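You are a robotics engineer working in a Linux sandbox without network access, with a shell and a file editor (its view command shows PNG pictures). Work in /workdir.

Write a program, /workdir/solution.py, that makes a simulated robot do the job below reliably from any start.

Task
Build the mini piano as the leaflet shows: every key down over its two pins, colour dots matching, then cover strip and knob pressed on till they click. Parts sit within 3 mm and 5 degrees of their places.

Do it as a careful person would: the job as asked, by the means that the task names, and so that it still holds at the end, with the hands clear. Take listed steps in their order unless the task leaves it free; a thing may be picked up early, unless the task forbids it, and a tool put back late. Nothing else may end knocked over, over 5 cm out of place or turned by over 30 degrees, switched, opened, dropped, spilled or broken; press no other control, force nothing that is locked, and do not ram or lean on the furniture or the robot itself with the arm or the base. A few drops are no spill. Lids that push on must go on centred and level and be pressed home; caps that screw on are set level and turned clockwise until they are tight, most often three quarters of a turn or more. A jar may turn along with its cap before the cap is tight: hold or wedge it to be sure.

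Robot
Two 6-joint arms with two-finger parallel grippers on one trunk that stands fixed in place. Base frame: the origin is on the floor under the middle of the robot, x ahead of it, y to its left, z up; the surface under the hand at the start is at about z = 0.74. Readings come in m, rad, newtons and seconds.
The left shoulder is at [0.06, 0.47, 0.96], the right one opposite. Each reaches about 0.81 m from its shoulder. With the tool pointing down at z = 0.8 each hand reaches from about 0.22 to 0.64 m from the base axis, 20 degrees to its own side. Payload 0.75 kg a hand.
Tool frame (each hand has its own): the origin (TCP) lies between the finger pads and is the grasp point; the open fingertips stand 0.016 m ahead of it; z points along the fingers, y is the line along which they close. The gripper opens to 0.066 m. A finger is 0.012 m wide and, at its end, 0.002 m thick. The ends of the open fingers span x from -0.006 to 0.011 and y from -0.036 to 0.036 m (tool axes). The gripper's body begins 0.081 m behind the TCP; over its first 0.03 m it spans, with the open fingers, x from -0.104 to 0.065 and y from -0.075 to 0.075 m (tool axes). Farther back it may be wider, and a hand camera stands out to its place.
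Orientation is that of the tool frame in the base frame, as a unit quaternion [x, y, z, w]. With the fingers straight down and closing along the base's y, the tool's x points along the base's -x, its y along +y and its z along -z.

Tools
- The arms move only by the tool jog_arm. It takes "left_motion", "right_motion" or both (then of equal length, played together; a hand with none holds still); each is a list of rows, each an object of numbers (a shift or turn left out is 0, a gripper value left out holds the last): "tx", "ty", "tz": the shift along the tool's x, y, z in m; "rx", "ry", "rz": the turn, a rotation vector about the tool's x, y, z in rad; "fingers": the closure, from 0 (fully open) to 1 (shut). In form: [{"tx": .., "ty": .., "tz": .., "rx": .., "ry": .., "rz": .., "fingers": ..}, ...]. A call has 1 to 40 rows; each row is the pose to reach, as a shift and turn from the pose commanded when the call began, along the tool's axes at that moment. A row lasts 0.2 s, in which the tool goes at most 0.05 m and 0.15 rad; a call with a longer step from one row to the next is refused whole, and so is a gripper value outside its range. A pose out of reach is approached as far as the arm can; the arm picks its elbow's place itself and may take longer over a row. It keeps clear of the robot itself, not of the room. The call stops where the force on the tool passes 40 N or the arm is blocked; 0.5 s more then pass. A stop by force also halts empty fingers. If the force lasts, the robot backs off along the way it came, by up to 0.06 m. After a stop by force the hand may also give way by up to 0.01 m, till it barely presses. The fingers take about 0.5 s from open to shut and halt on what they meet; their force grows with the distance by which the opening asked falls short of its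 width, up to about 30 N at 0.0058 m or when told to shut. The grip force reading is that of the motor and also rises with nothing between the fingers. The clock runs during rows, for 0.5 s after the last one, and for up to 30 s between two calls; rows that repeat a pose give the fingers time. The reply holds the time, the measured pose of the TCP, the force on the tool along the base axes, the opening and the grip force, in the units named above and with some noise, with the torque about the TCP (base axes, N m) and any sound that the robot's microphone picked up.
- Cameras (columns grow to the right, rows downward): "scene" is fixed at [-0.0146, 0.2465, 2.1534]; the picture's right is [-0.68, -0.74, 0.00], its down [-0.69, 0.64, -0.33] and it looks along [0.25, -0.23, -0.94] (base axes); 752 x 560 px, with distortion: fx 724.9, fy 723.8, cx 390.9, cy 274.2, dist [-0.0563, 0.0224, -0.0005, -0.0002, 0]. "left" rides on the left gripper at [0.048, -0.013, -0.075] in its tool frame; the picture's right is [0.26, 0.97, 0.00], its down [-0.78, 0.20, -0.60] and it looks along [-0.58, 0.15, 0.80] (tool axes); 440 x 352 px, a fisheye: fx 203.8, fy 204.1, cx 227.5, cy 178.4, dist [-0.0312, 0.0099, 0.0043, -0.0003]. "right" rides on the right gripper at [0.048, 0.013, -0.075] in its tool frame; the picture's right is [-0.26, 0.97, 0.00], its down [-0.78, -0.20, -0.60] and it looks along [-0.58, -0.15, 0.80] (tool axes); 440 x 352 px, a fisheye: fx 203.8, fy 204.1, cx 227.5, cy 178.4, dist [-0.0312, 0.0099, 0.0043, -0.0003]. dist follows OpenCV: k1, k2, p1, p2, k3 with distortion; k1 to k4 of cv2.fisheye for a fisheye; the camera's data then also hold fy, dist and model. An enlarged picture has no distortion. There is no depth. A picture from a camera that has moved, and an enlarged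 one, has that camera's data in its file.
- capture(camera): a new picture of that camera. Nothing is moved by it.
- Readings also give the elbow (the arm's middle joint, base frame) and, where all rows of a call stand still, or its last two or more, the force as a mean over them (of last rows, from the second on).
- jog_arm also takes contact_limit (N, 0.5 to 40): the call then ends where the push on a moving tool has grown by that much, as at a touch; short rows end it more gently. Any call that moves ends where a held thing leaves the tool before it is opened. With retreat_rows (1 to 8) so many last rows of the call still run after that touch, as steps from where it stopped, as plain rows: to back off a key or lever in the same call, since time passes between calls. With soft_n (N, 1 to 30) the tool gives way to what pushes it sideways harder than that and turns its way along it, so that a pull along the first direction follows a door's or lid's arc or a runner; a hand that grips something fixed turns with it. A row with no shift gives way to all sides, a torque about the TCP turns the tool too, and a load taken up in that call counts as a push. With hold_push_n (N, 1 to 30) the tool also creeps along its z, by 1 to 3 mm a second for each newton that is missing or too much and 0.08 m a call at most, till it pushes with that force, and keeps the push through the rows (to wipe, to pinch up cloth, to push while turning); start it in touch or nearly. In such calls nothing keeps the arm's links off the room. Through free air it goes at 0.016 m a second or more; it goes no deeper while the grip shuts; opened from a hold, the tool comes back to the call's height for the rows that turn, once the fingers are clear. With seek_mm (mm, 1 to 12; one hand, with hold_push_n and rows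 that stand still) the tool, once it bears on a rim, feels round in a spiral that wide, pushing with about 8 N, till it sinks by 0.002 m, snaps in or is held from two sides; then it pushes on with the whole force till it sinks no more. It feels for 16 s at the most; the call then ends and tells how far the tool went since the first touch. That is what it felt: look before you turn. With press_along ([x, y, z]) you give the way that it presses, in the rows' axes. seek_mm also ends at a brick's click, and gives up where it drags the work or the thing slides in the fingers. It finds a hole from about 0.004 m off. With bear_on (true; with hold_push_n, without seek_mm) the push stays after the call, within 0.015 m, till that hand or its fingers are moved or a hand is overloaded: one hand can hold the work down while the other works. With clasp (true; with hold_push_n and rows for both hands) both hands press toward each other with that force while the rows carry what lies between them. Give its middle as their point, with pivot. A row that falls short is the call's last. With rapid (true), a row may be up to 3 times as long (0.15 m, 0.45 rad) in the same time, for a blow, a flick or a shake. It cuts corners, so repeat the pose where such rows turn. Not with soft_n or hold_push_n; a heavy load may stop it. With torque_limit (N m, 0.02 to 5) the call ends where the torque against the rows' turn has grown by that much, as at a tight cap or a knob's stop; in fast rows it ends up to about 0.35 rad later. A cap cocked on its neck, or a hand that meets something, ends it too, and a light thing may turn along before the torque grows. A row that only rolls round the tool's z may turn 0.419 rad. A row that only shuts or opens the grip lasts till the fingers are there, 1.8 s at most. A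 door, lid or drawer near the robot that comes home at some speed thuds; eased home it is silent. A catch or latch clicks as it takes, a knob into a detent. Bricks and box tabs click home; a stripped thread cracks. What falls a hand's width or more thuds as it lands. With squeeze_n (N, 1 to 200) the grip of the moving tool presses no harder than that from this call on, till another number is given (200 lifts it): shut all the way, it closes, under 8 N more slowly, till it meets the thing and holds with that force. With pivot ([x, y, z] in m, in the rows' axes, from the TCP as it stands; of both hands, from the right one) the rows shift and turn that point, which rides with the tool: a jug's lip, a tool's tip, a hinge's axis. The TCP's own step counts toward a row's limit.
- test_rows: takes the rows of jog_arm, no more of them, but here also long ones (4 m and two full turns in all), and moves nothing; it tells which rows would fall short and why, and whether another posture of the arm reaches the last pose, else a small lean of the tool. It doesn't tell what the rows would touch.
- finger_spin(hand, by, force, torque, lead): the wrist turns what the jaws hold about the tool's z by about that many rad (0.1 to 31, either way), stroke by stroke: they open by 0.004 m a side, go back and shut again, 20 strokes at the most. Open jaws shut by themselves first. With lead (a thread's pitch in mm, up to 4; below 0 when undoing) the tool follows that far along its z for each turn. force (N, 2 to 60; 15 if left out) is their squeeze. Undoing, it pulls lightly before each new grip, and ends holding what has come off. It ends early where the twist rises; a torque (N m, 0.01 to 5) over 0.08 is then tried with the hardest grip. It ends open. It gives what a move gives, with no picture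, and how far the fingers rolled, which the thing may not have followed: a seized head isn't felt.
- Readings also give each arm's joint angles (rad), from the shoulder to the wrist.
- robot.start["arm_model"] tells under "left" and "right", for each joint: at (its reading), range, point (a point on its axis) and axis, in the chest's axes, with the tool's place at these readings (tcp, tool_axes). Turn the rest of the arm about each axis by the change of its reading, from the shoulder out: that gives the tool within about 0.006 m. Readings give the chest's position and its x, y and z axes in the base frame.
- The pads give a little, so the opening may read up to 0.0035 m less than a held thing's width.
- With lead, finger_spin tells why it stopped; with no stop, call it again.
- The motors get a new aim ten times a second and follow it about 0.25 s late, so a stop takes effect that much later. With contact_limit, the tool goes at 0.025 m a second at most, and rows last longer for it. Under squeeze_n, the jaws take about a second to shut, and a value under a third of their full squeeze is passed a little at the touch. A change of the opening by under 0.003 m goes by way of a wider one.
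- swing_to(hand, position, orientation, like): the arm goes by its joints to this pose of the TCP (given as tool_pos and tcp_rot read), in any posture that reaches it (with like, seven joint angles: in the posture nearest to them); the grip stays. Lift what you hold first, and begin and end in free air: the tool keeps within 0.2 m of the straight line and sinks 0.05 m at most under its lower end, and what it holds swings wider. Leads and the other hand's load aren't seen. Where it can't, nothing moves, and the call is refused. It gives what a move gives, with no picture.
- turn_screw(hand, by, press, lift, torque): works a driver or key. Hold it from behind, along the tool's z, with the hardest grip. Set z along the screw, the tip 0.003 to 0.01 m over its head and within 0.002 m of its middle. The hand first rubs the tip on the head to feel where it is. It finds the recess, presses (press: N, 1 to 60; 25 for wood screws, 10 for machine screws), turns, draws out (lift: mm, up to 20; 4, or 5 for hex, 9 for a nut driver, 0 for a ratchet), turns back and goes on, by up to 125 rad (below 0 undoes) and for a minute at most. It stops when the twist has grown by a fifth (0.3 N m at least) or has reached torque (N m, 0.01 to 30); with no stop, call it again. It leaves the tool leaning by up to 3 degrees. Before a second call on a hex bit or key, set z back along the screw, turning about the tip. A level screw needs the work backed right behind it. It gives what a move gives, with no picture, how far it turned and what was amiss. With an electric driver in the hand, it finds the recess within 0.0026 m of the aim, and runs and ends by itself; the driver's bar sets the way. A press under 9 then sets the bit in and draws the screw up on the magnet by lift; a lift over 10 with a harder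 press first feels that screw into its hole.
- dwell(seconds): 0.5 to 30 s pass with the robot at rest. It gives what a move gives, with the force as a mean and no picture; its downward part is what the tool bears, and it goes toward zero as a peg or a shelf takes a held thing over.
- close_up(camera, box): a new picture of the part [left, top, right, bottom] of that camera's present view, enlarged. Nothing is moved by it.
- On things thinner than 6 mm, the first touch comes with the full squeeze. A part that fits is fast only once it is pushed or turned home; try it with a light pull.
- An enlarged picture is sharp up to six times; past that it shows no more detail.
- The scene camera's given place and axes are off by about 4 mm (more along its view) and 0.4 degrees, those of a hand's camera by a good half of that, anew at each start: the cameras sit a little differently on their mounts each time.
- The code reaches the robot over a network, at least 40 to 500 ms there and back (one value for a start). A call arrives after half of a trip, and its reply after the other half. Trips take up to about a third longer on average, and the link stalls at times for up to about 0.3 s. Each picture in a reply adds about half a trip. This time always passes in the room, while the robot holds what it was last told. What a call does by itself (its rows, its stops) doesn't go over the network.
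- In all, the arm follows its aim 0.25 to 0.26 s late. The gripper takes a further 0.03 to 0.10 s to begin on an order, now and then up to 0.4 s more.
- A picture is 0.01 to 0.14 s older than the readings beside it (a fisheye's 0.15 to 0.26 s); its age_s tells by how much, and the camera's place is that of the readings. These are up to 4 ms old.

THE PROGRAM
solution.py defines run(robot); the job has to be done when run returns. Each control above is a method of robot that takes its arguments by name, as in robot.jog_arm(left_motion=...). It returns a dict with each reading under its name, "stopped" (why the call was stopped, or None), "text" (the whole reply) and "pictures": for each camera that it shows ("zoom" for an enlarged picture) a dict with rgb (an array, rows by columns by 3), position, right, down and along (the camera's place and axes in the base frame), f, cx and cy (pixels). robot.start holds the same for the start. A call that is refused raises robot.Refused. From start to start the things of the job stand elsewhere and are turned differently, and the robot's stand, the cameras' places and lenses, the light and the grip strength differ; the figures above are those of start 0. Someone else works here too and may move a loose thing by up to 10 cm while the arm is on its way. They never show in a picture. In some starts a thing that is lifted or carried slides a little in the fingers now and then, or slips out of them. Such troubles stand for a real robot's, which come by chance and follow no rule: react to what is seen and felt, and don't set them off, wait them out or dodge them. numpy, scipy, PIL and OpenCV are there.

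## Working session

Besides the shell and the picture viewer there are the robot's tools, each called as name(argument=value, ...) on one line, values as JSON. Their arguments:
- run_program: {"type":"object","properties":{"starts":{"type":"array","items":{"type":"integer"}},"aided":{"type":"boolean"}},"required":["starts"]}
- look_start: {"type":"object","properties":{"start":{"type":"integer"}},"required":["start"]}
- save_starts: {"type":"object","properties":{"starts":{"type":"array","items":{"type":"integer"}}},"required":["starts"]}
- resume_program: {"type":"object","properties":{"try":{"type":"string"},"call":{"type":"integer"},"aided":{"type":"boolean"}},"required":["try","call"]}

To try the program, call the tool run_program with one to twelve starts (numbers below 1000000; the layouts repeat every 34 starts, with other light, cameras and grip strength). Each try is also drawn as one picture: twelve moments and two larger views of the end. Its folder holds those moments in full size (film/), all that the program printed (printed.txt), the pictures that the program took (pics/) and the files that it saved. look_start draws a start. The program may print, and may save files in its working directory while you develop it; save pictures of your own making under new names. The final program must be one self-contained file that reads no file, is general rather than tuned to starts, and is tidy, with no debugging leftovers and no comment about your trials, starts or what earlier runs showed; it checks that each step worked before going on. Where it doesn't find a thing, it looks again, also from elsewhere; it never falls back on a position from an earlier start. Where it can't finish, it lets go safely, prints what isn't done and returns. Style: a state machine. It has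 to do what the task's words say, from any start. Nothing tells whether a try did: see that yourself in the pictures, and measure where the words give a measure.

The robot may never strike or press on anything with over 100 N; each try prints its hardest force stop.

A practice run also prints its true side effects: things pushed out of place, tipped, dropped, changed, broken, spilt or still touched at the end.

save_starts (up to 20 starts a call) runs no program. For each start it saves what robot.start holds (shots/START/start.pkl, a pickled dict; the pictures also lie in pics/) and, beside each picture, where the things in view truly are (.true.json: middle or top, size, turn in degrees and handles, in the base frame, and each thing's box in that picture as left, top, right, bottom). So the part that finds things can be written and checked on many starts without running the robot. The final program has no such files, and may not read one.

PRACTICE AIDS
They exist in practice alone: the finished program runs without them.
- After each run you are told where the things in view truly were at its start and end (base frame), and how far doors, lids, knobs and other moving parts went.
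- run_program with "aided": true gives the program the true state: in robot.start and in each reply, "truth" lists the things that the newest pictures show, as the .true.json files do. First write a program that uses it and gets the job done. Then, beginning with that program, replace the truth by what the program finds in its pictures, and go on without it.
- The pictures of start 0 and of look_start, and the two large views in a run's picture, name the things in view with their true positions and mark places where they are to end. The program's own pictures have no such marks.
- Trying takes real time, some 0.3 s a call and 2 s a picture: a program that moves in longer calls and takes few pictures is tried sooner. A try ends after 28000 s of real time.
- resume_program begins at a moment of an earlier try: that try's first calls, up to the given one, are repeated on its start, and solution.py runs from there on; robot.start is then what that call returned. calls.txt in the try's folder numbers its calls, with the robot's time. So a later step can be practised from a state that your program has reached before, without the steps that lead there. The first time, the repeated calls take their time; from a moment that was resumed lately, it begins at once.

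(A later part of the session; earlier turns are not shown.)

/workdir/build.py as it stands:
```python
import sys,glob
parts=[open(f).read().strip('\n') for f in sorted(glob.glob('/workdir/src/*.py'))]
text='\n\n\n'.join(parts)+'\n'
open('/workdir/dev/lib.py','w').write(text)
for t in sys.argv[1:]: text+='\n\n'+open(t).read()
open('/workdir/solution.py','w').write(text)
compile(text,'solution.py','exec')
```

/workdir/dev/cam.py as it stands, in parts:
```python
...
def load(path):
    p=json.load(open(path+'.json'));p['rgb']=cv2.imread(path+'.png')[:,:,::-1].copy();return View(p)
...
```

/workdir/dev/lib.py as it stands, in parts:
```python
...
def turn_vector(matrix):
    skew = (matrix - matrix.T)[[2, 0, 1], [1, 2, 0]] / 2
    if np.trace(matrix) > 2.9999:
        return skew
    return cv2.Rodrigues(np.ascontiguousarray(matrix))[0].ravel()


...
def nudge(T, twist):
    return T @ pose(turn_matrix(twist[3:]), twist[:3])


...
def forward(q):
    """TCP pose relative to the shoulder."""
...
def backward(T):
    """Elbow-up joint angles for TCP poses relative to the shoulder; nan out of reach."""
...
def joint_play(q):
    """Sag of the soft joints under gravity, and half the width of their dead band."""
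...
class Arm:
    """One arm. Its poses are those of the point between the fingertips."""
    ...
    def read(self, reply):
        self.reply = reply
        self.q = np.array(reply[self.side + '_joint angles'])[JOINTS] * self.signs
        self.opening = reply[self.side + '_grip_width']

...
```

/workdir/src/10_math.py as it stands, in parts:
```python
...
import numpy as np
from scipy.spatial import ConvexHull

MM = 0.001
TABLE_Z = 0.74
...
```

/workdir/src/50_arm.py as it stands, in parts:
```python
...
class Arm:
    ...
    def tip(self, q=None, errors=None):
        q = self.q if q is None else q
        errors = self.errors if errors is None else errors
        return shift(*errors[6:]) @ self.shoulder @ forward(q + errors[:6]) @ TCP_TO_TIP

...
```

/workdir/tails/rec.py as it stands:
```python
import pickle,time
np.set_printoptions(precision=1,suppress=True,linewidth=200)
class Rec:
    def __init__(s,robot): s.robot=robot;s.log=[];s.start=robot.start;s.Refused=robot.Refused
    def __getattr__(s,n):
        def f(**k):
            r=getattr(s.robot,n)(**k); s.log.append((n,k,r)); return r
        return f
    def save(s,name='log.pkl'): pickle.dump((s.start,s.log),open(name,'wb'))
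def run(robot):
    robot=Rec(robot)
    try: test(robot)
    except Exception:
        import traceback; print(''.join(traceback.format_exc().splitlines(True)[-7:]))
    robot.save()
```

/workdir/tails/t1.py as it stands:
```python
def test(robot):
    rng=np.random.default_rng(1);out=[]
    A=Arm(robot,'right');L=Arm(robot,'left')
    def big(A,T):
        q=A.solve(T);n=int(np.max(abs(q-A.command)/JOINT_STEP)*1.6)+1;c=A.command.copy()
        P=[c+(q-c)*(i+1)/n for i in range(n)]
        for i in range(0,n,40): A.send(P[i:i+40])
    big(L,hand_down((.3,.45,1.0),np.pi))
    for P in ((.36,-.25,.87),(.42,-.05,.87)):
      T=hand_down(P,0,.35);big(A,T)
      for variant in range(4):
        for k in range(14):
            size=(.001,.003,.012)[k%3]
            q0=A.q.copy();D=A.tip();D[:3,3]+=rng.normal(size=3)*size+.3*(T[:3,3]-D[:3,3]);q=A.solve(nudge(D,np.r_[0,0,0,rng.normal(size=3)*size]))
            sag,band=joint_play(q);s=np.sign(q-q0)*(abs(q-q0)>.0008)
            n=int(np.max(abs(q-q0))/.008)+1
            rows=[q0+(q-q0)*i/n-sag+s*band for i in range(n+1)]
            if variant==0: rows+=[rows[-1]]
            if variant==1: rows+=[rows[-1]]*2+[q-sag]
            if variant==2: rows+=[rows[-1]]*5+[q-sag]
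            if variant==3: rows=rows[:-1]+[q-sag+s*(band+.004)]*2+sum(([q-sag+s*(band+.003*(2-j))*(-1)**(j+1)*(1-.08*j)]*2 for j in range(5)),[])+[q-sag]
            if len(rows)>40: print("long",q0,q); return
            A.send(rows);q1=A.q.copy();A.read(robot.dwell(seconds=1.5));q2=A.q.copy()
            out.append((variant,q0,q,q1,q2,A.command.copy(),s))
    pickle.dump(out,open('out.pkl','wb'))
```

```bash
cd /workdir; python3 - <<'E'
import pickle,numpy as np
np.set_printoptions(precision=3,suppress=True,linewidth=200)
st,log=pickle.load(open('runs/010_start4/log.pkl','rb'))
for n,k,r in log[1::2]: print(n,r['right_joint angles'],r['right_tool_pos'],r['stopped'])
E
```

```text
jog_arm [0.778, 0.077, 0.0, 2.164, -0.389, 0.693, -2.087] [0.3534, -0.2482, 0.8802] None
dwell [0.778, 0.054, 0.0, 2.154, -0.386, 0.693, -2.082] [0.3572, -0.2445, 0.8916] None
dwell [0.784, 0.03, 0.0, 2.168, -0.391, 0.679, -2.068] [0.3555, -0.243, 0.8971] None
dwell [0.796, 0.003, 0.0, 2.222, -0.419, 0.632, -2.025] [0.3469, -0.2458, 0.8935] None
dwell [0.789, 0.002, 0.0, 2.232, -0.421, 0.607, -2.023] [0.3477, -0.2464, 0.892] None
dwell [0.787, -0.04, 0.0, 2.274, -0.431, 0.579, -2.011] [0.3421, -0.2511, 0.8959] None
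dwell [0.677, -0.01, 0.0, 2.253, -0.372, 0.483, -2.145] [0.3742, -0.2606, 0.8961] None
dwell [0.693, -0.035, 0.0, 2.279, -0.393, 0.464, -2.108] [0.3677, -0.2586, 0.8987] None
dwell [0.702, -0.059, 0.0, 2.309, -0.422, 0.438, -2.072] [0.3632, -0.2595, 0.9008] None
dwell [0.737, -0.035, 0.0, 2.265, -0.485, 0.452, -1.99] [0.3691, -0.2442, 0.9066] None
dwell [0.738, -0.058, 0.0, 2.295, -0.504, 0.426, -1.962] [0.3655, -0.2465, 0.9083] None
dwell [0.745, -0.058, 0.0, 2.327, -0.562, 0.387, -1.892] [0.3611, -0.2466, 0.9022] None
dwell [0.771, 0.005, 0.0, 2.358, -0.813, 0.302, -1.613] [0.3602, -0.2384, 0.8819] None
dwell [0.77, -0.035, 0.0, 2.381, -0.834, 0.288, -1.592] [0.3573, -0.2405, 0.8902] None
dwell [0.759, -0.072, 0.0, 2.405, -0.836, 0.272, -1.602] [0.355, -0.2445, 0.8973] None
dwell [0.757, -0.073, 0.0, 2.421, -0.923, 0.25, -1.511] [0.355, -0.2453, 0.8964] None
dwell [0.752, -0.073, 0.0, 2.433, -1.033, 0.229, -1.407] [0.3563, -0.2461, 0.8963] None
```

```bash
cd /workdir; cat > tmp/cmds.py <<'E'
import sys,pickle; sys.path.insert(0,'/workdir/dev')
from lib import *
np.set_printoptions(precision=0,suppress=True,linewidth=200)
st,log=pickle.load(open(sys.argv[1],'rb'))
class R: start=st
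A=Arm(R,'right');C=forward(A.q);q0=A.q
for n,k,r in log:
    if 'right_motion' in k:
        w=k['right_motion'][-1];C=nudge(C,[w[x] for x in('tx','ty','tz','rx','ry','rz')])
    A.read(r);c=backward(C);sag,band=joint_play(A.q)
    print(n[:3],'dq',(A.q-q0)*1e3,'e',(A.q-c)*1e3,'pred',(sag-np.sign(A.q-q0)*band)*1e3);q0=A.q
E
python3 tmp/cmds.py runs/010_start4/log.pkl | head -24
```

```text
jog dq [ 0.  0.  0.  0. -2.  0.] e [ 0.  0. -0. -0. -2.  0.] pred [ 0. 21.  3.  0.  8.  0.]
jog dq [ -126.  -207.   776.  -391.  -789. -2988.] e [ 2. 18. -8. -3. -0.  7.] pred [ 3. 37. -8.  3.  8.  5.]
jog dq [  0. -23.  -9.   3.   0.   5.] e [-5. 16.  8.  3. -9. -1.] pred [ 0. 37. 14. -3.  3. -5.]
dwe dq [ 0.  0. -1.  0.  0.  0.] e [-5. 16.  7.  3. -9. -1.] pred [ 0. 19. 14.  0.  3.  0.]
jog dq [  4. -23.  12.  -5. -14.  14.] e [-5. 18. -7.  2. -2. -3.] pred [-3. 37. -9.  3.  8. -5.]
dwe dq [ 2. -1.  2.  0.  0.  0.] e [-3. 17. -5.  2. -2. -3.] pred [-3. 37. -9.  0.  3.  0.]
jog dq [ 12. -27.  52. -28. -45.  43.] e [ -0.  20. -11.  -4.   7.   6.] pred [-3. 37. -9.  3.  8. -5.]
dwe dq [ 0.  0.  2.  0. -2.  0.] e [-0. 20. -9. -4.  5.  6.] pred [ 0. 18. -9.  0.  8.  0.]
jog dq [ -7.  -1.   9.  -2. -23.   2.] e [ 1. -5. -7.  8. -2. -8.] pred [ 3. 37. -9.  3.  8. -5.]
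dwe dq [ 0.  0.  1.  0. -2.  0.] e [ 1. -5. -6.  8. -4. -8.] pred [ 0. 18. -9.  0.  8.  0.]
jog dq [ -2. -40.  40. -10. -28.  12.] e [ -3.  18.  -9.   7.  -5. -10.] pred [  3.  36. -10.   3.   8.  -5.]
dwe dq [ 0. -2.  2.  0.  0.  0.] e [ -3.  16.  -7.   7.  -5. -10.] pred [  0.  36. -10.   0.   3.   0.]
jog dq [-110.   30.  -19.   57.  -96. -134.] e [  2. -14.   8.   0.  -1.   2.] pred [ 3.  0. 14. -3.  8.  5.]
dwe dq [ 0.  0. -2.  2.  0.  0.] e [  2. -14.   6.   2.  -1.   2.] pred [ 0. 19. 14. -3.  3.  0.]
jog dq [ 16. -23.  23. -21. -19.  37.] e [ -5.  20. -10.   6.  -2.  -7.] pred [ -3.  37. -11.   3.   8.  -5.]
dwe dq [ 0. -2.  3.  0.  0.  0.] e [-5. 18. -7.  6. -2. -7.] pred [  0.  37. -11.   0.   3.   0.]
jog dq [  7. -23.  28. -29. -26.  36.] e [-5. 16. -6. -0. -1. -3.] pred [ -3.  37. -11.   3.   8.  -5.]
dwe dq [ 2. -1.  2.  0.  0.  0.] e [-3. 15. -4. -0. -1. -3.] pred [ -3.  37. -11.   0.   3.   0.]
jog dq [ 35.  24. -40. -63.  12.  82.] e [ -3. -13.  11.  -1.  -6.  -2.] pred [-3.  0. 14.  3. -2. -5.]
dwe dq [ 0.  0. -4.  0.  2.  0.] e [ -3. -13.   7.  -1.  -4.  -2.] pred [ 0. 19. 14.  0. -2.  0.]
jog dq [  1. -23.  28. -19. -26.  28.] e [ -3.  17. -13.  10.   5.  -7.] pred [ -3.  37. -12.   3.   8.  -5.]
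dwe dq [0. 0. 2. 0. 0. 0.] e [ -3.  17. -11.  10.   5.  -7.] pred [  0.  19. -12.   0.   3.   0.]
jog dq [  7.   0.  30. -58. -39.  70.] e [ -5. -15.  -9.   8.  -1.  -9.] pred [ -3.  19. -11.   3.   8.  -5.]
dwe dq [0. 0. 2. 0. 0. 0.] e [ -5. -15.  -7.   8.  -1.  -9.] pred [  0.  19. -11.   0.   3.   0.]
```

```bash
cd /workdir
python3 - <<'E'
s=open('src/50_arm.py').read()
s+='''
    def swing(self, q):
        """Goes to a posture by an absolute order, after which the commanded pose is known."""
        T = self.shoulder @ forward(q)
        self.read(self.robot.swing_to(
            hand=self.side, position=T[:3, 3].tolist(),
            orientation=Rotation.from_matrix(T[:3, :3]).as_quat().tolist(),
            like=np.insert(q * self.signs, 2, 0).tolist()))
        self.in_step = not self.reply['stopped']
        self.command = np.array(q if self.in_step else self.q)
'''
open('src/50_arm.py','w').write(s)
s=open('src/10_math.py').read()
s=s.replace("from scipy.spatial import ConvexHull\n","from scipy.spatial import ConvexHull\nfrom scipy.spatial.transform import Rotation\n")
open('src/10_math.py','w').write(s)
s=open('tails/t1.py').read()
s=s.replace("    big(L,","    A.swing(A.q);L.swing(L.q)\n    big(L,").replace("D=A.tip();","D=A.tip();D[:3,:3]=T[:3,:3];").replace("(.36,-.25,.87),(.42,-.05,.87)","(.36,-.25,.84),(.42,-.05,.84)")
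open('tails/t1.py','w').write(s)
E
python3 build.py tails/rec.py tails/t1.py; cat > tmp/an14.py <<'E'
import pickle,numpy as np,sys
np.set_printoptions(precision=1,suppress=True,linewidth=200)
for f in sys.argv[1:]:
  out=pickle.load(open(f,'rb'));print(f)
  for h in (out[:56],out[56:]):
    for v in range(4):
        o=[x for x in h if x[0]==v];q0,q,q1,q2,c,s=(np.array([x[i] for x in o]) for i in range(1,7))
        e=(q2-q)*1e3;cr=(q2-q1)*1e3*s
        mp=np.array([e[s[:,j]>0,j].mean() for j in range(6)]);mn=np.array([e[s[:,j]<0,j].mean() for j in range(6)])
        r=e-np.where(s>0,mp,mn)*(s!=0)
        print(v,'+',mp,'-',mn,'sd',r.std(0),'creep',cr.mean(0))
E
```

```text
(no output)
```

run_program(starts=[4,9])

```text
start 4: the program ran to its end; ended at 646 s after 229 calls; force stops 0; side effects: none; picture: runs/011_start4/film.png
truly, at the start (base frame, m): red-dot piano key middle [0.378, 0.11, 0.748], turned -91.0 degrees; orange-dot piano key middle [0.525, -0.488, 0.748], turned -89.0 degrees; yellow-dot piano key middle [0.601, 0.184, 0.748], turned 97.0 degrees; green-dot piano key middle [0.367, 0.181, 0.748], turned -75.0 degrees; teal-dot piano key middle [0.559, -0.331, 0.748], turned -99.0 degrees; blue-dot piano key middle [0.43, 0.041, 0.748], turned -100.0 degrees; purple-dot piano key middle [0.604, 0.115, 0.748], turned -109.0 degrees; pink-dot piano key middle [0.31, -0.352, 0.748], turned 170.0 degrees; black piano key middle [0.386, 0.265, 0.753], turned -87.0 degrees; black piano key middle [0.622, -0.103, 0.753], turned -172.0 degrees; black piano key middle [0.6, 0.289, 0.753], turned -81.0 degrees; black piano key middle [0.378, -0.544, 0.753], turned -104.0 degrees; black piano key middle [0.42, -0.336, 0.753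], turned -8.0 degrees; cover strip middle [0.318, -0.122, 0.749], turned -95.0 degrees; volume knob middle [0.663, -0.242, 0.749], turned -80.0 degrees; piano frame middle [0.463, -0.132, 0.768], turned -90.0 degrees
truly, at the end (base frame, m): red-dot piano key middle [0.378, 0.11, 0.748], turned -91.0 degrees; orange-dot piano key middle [0.525, -0.488, 0.748], turned -89.0 degrees; yellow-dot piano key middle [0.601, 0.184, 0.748], turned 97.0 degrees; green-dot piano key middle [0.367, 0.181, 0.748], turned -75.0 degrees; teal-dot piano key middle [0.559, -0.331, 0.748], turned -99.0 degrees; blue-dot piano key middle [0.43, 0.041, 0.748], turned -100.0 degrees; purple-dot piano key middle [0.604, 0.115, 0.748], turned -109.0 degrees; pink-dot piano key middle [0.31, -0.352, 0.748], turned 170.0 degrees; black piano key middle [0.386, 0.265, 0.753], turned -87.0 degrees; black piano key middle [0.622, -0.103, 0.753], turned -172.0 degrees; black piano key middle [0.6, 0.289, 0.753], turned -81.0 degrees; black piano key middle [0.378, -0.544, 0.753], turned -104.0 degrees; black piano key middle [0.42, -0.336, 0.753], turned -8.0 degrees; cover strip middle [0.318, -0.122, 0.749], turned -95.0 degrees; volume knob middle [0.663, -0.242, 0.749], turned -80.0 degrees; piano frame middle [0.463, -0.132, 0.768], turned -90.0 degrees

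start 9: the program ran to its end; ended at 582 s after 229 calls; force stops 0; side effects: none; picture: runs/011_start9/film.png
truly, at the start (base frame, m): red-dot piano key middle [0.508, 0.359, 0.748], turned 95.0 degrees; orange-dot piano key middle [0.633, -0.229, 0.748], turned 30.0 degrees; yellow-dot piano key middle [0.593, 0.256, 0.748], turned -110.0 degrees; green-dot piano key middle [0.364, 0.274, 0.748], turned -104.0 degrees; teal-dot piano key middle [0.491, -0.448, 0.748], turned -142.0 degrees; blue-dot piano key middle [0.427, 0.081, 0.748], turned -95.0 degrees; purple-dot piano key middle [0.542, 0.138, 0.748], turned -91.0 degrees; pink-dot piano key middle [0.336, -0.246, 0.748], turned -87.0 degrees; black piano key middle [0.393, 0.159, 0.753], turned 110.0 degrees; black piano key middle [0.606, 0.041, 0.753], turned -74.0 degrees; black piano key middle [0.556, 0.18, 0.753], turned -80.0 degrees; black piano key middle [0.527, -0.277, 0.753], turned -159.0 degrees; black piano key middle [0.662, -0.359, 0.753], turned 119.0 degrees; cover strip middle [0.303, -0.051, 0.749], turned -92.0 degrees; volume knob middle [0.618, -0.125, 0.749], turned 172.0 degrees; piano frame middle [0.463, -0.082, 0.768], turned -90.0 degrees
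truly, at the end (base frame, m): red-dot piano key middle [0.508, 0.359, 0.748], turned 95.0 degrees; orange-dot piano key middle [0.633, -0.229, 0.748], turned 30.0 degrees; yellow-dot piano key middle [0.593, 0.256, 0.748], turned -110.0 degrees; green-dot piano key middle [0.364, 0.274, 0.748], turned -104.0 degrees; teal-dot piano key middle [0.491, -0.448, 0.748], turned -142.0 degrees; blue-dot piano key middle [0.427, 0.081, 0.748], turned -95.0 degrees; purple-dot piano key middle [0.542, 0.138, 0.748], turned -91.0 degrees; pink-dot piano key middle [0.336, -0.246, 0.748], turned -87.0 degrees; black piano key middle [0.393, 0.159, 0.753], turned 110.0 degrees; black piano key middle [0.606, 0.041, 0.753], turned -74.0 degrees; black piano key middle [0.556, 0.18, 0.753], turned -80.0 degrees; black piano key middle [0.527, -0.277, 0.753], turned -159.0 degrees; black piano key middle [0.662, -0.359, 0.753], turned 119.0 degrees; cover strip middle [0.303, -0.051, 0.749], turned -92.0 degrees; volume knob middle [0.618, -0.125, 0.749], turned 172.0 degrees; piano frame middle [0.463, -0.082, 0.768], turned -90.0 degrees
```

```bash
cd /workdir; python3 tmp/an14.py runs/011_start*/out.pkl
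```

```text
runs/011_start4/out.pkl
0 + [ 0.3  2.2  3.3  1.8 -2.4  0.1] - [-1.  -4.1 -2.9 -1.1 -2.7 -2.6] sd [1.7 1.2 2.1 3.9 2.8 5.1] creep [0.5 1.1 1.5 0.6 0.8 0. ]
1 + [-0.8  1.7  1.6  4.2 -1.2 -1.7] - [-0.5 -3.5 -2.2  0.4 -3.5 -6.2] sd [1.4 1.7 1.7 2.8 2.5 3.4] creep [-0.1  0.  -0.1  1.1 -0.4  0.5]
2 + [ 0.3  1.1  2.4 -1.8 -1.3  1.2] - [ 0.1 -3.  -0.6 -1.4 -3.8  1.3] sd [1.1 1.7 2.2 3.  1.6 4.5] creep [ 0.  -0.2 -0.6 -0.6 -0.1 -0.8]
3 + [-0.3 -0.6  0.5 -0.4 -2.2 -2.2] - [-0.4 -3.   0.1  0.9 -2.8 -0.5] sd [1.3 1.7 1.7 4.1 2.7 5.2] creep [-0.1  0.1  0.1 -0.6  0.3  0.2]
0 + [ 0.6  1.2  8.7 -0.8 -2.3  3.1] - [-0.5 -0.7  1.9 -1.6 -5.3 -1.3] sd [1.  1.6 3.2 2.9 3.8 3.7] creep [ 0.3  1.5  1.9  0.4 -0.1  0.3]
1 + [ 0.4 -0.1  6.2  1.4 -5.   2.8] - [ 0.5  1.1  5.5 -1.5 -3.6 -2.3] sd [0.8 2.  3.  1.7 2.5 2.5] creep [ 0.   0.6 -1.   0.1 -0.7  0.1]
2 + [ 1.  -0.4  8.4  0.8 -4.  -1.2] - [-0.6 -0.   4.2  1.  -6.2 -0.9] sd [1.4 2.3 3.2 1.3 2.3 1.9] creep [ 0.   0.  -1.1 -0.3 -0.1 -0.1]
3 + [ 0.1  0.4  5.8  0.1 -3.2  0.6] - [ 0.  -1.4  6.2  0.3 -5.1  1. ] sd [1.4 2.1 4.1 2.1 2.8 3.4] creep [-0.2  0.1  0.2 -0.1 -0.1 -0. ]
runs/011_start9/out.pkl
0 + [ 2.2  1.   5.7 -1.9 -1.7  6.9] - [-1.3 -3.4 -4.3 -3.5 -4.6  1.5] sd [2.1 1.6 2.  5.9 2.5 7.8] creep [0.3 0.8 1.4 0.2 0.1 0.1]
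1 + [-0.6 -1.1  2.9 -3.  -2.4 -2.2] - [-0.2 -2.2 -0.9  1.9 -4.3  3.2] sd [1.8 1.7 1.4 4.3 1.6 4.9] creep [ 0.1 -0.2 -0.1  0.1  0.5 -0.4]
2 + [ 0.4  1.1  4.5 -0.  -2.3  0.1] - [ 0.7 -3.1 -1.9 -0.9 -3.7 -0.3] sd [1.5 1.8 2.1 4.3 2.8 3.5] creep [-0.3  0.  -0.5 -0.3  0.2  0. ]
3 + [ 1.7 -1.2 -0.2  0.2 -0.8  1.4] - [-0.1 -2.1  0.4 -0.1 -2.   1.1] sd [1.4 1.5 1.4 2.4 2.1 4.2] creep [-0.1  0.  -0.1  0.   0.3 -0.2]
0 + [ 0.5  0.7  9.   2.9 -0.9  0.3] - [-0.6  0.4 -2.7  1.1 -3.8 -4.6] sd [1.1 3.1 4.4 3.9 4.5 4.8] creep [0.1 1.2 2.1 0.9 1.  0.7]
1 + [-0.2  1.1  6.2  2.6 -2.5 -1.4] - [-1.   2.5  0.9  1.9 -4.5 -2.7] sd [1.2 1.4 1.9 2.1 3.3 2.7] creep [-0.1  0.2 -0.6 -0.5 -0.2 -0.6]
2 + [ 0.8  2.6  5.9  2.9 -1.5 -1.5] - [-0.1  1.2 -2.7  1.3 -4.8 -4.6] sd [1.1 1.4 1.9 1.9 2.2 2.7] creep [-0.1  0.1 -1.4 -0.1 -0.6  0.3]
3 + [ 0.8 -1.3  4.1  1.7 -3.3  0.4] - [-0.8  2.1  3.7  0.3 -3.5 -0.5] sd [1.2 1.2 2.5 1.9 2.7 2.9] creep [ 0.1 -0.1  0.6 -0.1  0.1 -0.2]
```

```bash
cd /workdir; cat > tmp/an15.py <<'E'
import pickle,sys; sys.path.insert(0,'dev')
from lib import *
np.set_printoptions(precision=1,suppress=True,linewidth=200)
for f in sys.argv[1:]:
  out=pickle.load(open(f,'rb'));print(f)
  for h in (out[:56],out[56:]):
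    for v in range(4):
        o=[x for x in h if x[0]==v];q0,q,q1,q2,c,s=(np.array([x[i] for x in o]) for i in range(1,7))
        A,B=forward(q),forward(q2);e=np.array([np.r_[b[:3,3]-a[:3,3],turn_vector(b[:3,:3]@a[:3,:3].T)] for a,b in zip(A,B)])*1e3
        print(v,'mean',e.mean(0),'sd',e.std(0))
o=[x for x in out[56:] if x[0] in(1,2)]
np.set_printoptions(precision=0)
for v,q0,q,q1,q2,c,s in o: print((q-q0)*1e3,(q2-q)*1e3)
E
python3 tmp/an15.py runs/011_start*/out.pkl
```

```text
runs/011_start4/out.pkl
0 mean [ 0.1  0.3  0.4  2.4 -1.6  1.6] sd [0.9 1.1 1.2 2.6 3.7 2. ]
1 mean [ 0.4  0.5  0.5  2.9 -1.2  1.9] sd [0.6 0.8 1.  2.7 3.  1.9]
2 mean [ 0.1  0.2  0.2  1.5 -1.8  0.8] sd [0.9 0.7 1.  1.9 2.9 2.6]
3 mean [ 0.3  0.4  0.7  2.8 -2.   1.3] sd [0.5 0.5 0.6 2.1 2.6 2.4]
0 mean [-0.6 -0.8 -1.7 -1.9  0.9  0.4] sd [0.8 1.  0.8 3.1 3.3 3.3]
1 mean [-0.9 -0.7 -2.2 -1.9  2.1  1.6] sd [0.3 0.6 0.9 1.8 1.8 2.9]
2 mean [-1.  -0.6 -1.9 -1.   2.1  2.5] sd [0.5 1.  1.1 1.6 1.3 1.7]
3 mean [-0.7 -0.7 -1.5 -0.4  1.4  0.4] sd [0.8 0.7 1.  2.  2.1 2.5]
runs/011_start9/out.pkl
0 mean [ 0.1  0.6  0.5  3.1 -3.  -0.1] sd [1.4 0.9 1.  2.6 3.5 2.3]
1 mean [ 0.2  0.3  0.5  3.  -2.1  0.5] sd [0.8 0.7 0.8 3.  2.8 2.2]
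2 mean [ 0.   0.4  0.2  1.7 -1.6  2.3] sd [1.  1.2 1.  3.7 3.6 2.1]
3 mean [ 0.   0.5  0.6  2.7 -1.5 -0.2] sd [0.5 0.6 0.6 2.4 1.5 1.8]
0 mean [-0.7 -0.3 -1.4 -0.6  2.6  1.3] sd [0.9 1.5 1.7 4.9 3.2 3.6]
1 mean [-0.7 -0.6 -2.5 -1.6  3.9  1.6] sd [0.7 0.8 1.3 3.2 2.3 3. ]
2 mean [-0.7  0.1 -1.5 -0.8  2.5  3.1] sd [0.6 1.  1.6 2.5 1.8 2.4]
3 mean [-0.6 -0.3 -1.2  0.   1.6  1.1] sd [0.6 0.5 1.  2.5 1.7 2.1]
[-10. -17.  16.   6. -11. -10.] [-2.  1.  6.  3. -5. -4.]
[-10. -12.   6.  -5.  -2.  -6.] [-2.  2.  5.  2. -2. -5.]
[-29.  46. -89.   3.  33. -35.] [-1. -1.  3.  4. -1. -3.]
[  6. -26.  38.   3. -15.   8.] [ 1.  4.  6.  4. -6. -5.]
[ 4. -4.  2. -8. -0. 19.] [-0.  2.  7.  2. -5. -3.]
[-19.   4. -27.  14.  22. -35.] [1. 1. 2. 0. 4. 2.]
[ 12. -17.  24. -13. -21.  22.] [ 2.  3.  2. -1. -0.  4.]
[ -1.   7. -18.   4.   8.  -7.] [ 1.  4. -3.  2. -3. -4.]
[ 14. -12.  -6.  -6.  34.  -2.] [-2.  3.  1.  2. -8. -3.]
[  1. -11.  17.   0. -12.  21.] [-1. -0.  8.  5. -7. -3.]
[  8. -11.   7. -14.   1.  16.] [-2.  3.  8.  6. -3. -1.]
[  -5.   75. -143.   24.   74.  -35.] [-1.  1.  2.  2. -6. -3.]
[  3. -31.  55. -18. -34.  16.] [ 1.  4.  8. -0. -4. -4.]
[ -3. -17.  38.   2. -32.   9.] [-1.  3.  5.  4. -6.  2.]
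[  8. -12.  13. -15.   3.  17.] [ 1. -1.  5. -1. -2.  2.]
[  3. -27.  20.   2.  12.  -0.] [ 2.  1.  8.  0. -3.  2.]
[ -8.  12. -56. -11.  36.  -5.] [-2.  2. -0.  4. -3. -9.]
[  1. -11.  14.  13.  -8.  -5.] [-1.  2.  5.  6. -6. -4.]
[  2. -23.  59. -14. -33.  23.] [ 1.  4.  4. -0. -3.  0.]
[-23. -61.  85. -10. -63.   3.] [ 1.  2.  4.  1. -2.  0.]
[  8.  33. -59.   8.  50. -13.] [ 2.  2. -2.  1.  2. -1.]
[-4.  1. -4.  6. -0. -9.] [ 1. -3. -5.  3.  0. -7.]
[  0. -78. 104. -17. -33.  26.] [-0.  0.  4.  3. -3. -6.]
[  6.  40. -57.   2.  34.   4.] [ 1.  1. -4.  5.  2. -1.]
[  5.  16. -18.  -2.  -0.  -3.] [ 2.  4. -4.  0.  2. -2.]
[  15.   71. -154.   17.   77.  -33.] [-0.  4. -2.  2. -4. -4.]
[ -0. -10.  29. -11.  -7.  37.] [ 0.  1.  8.  2. -8. -4.]
[-11.  -0.  12.  -0. -15.  -9.] [-1.  0.  9.  2. -6. -5.]
```

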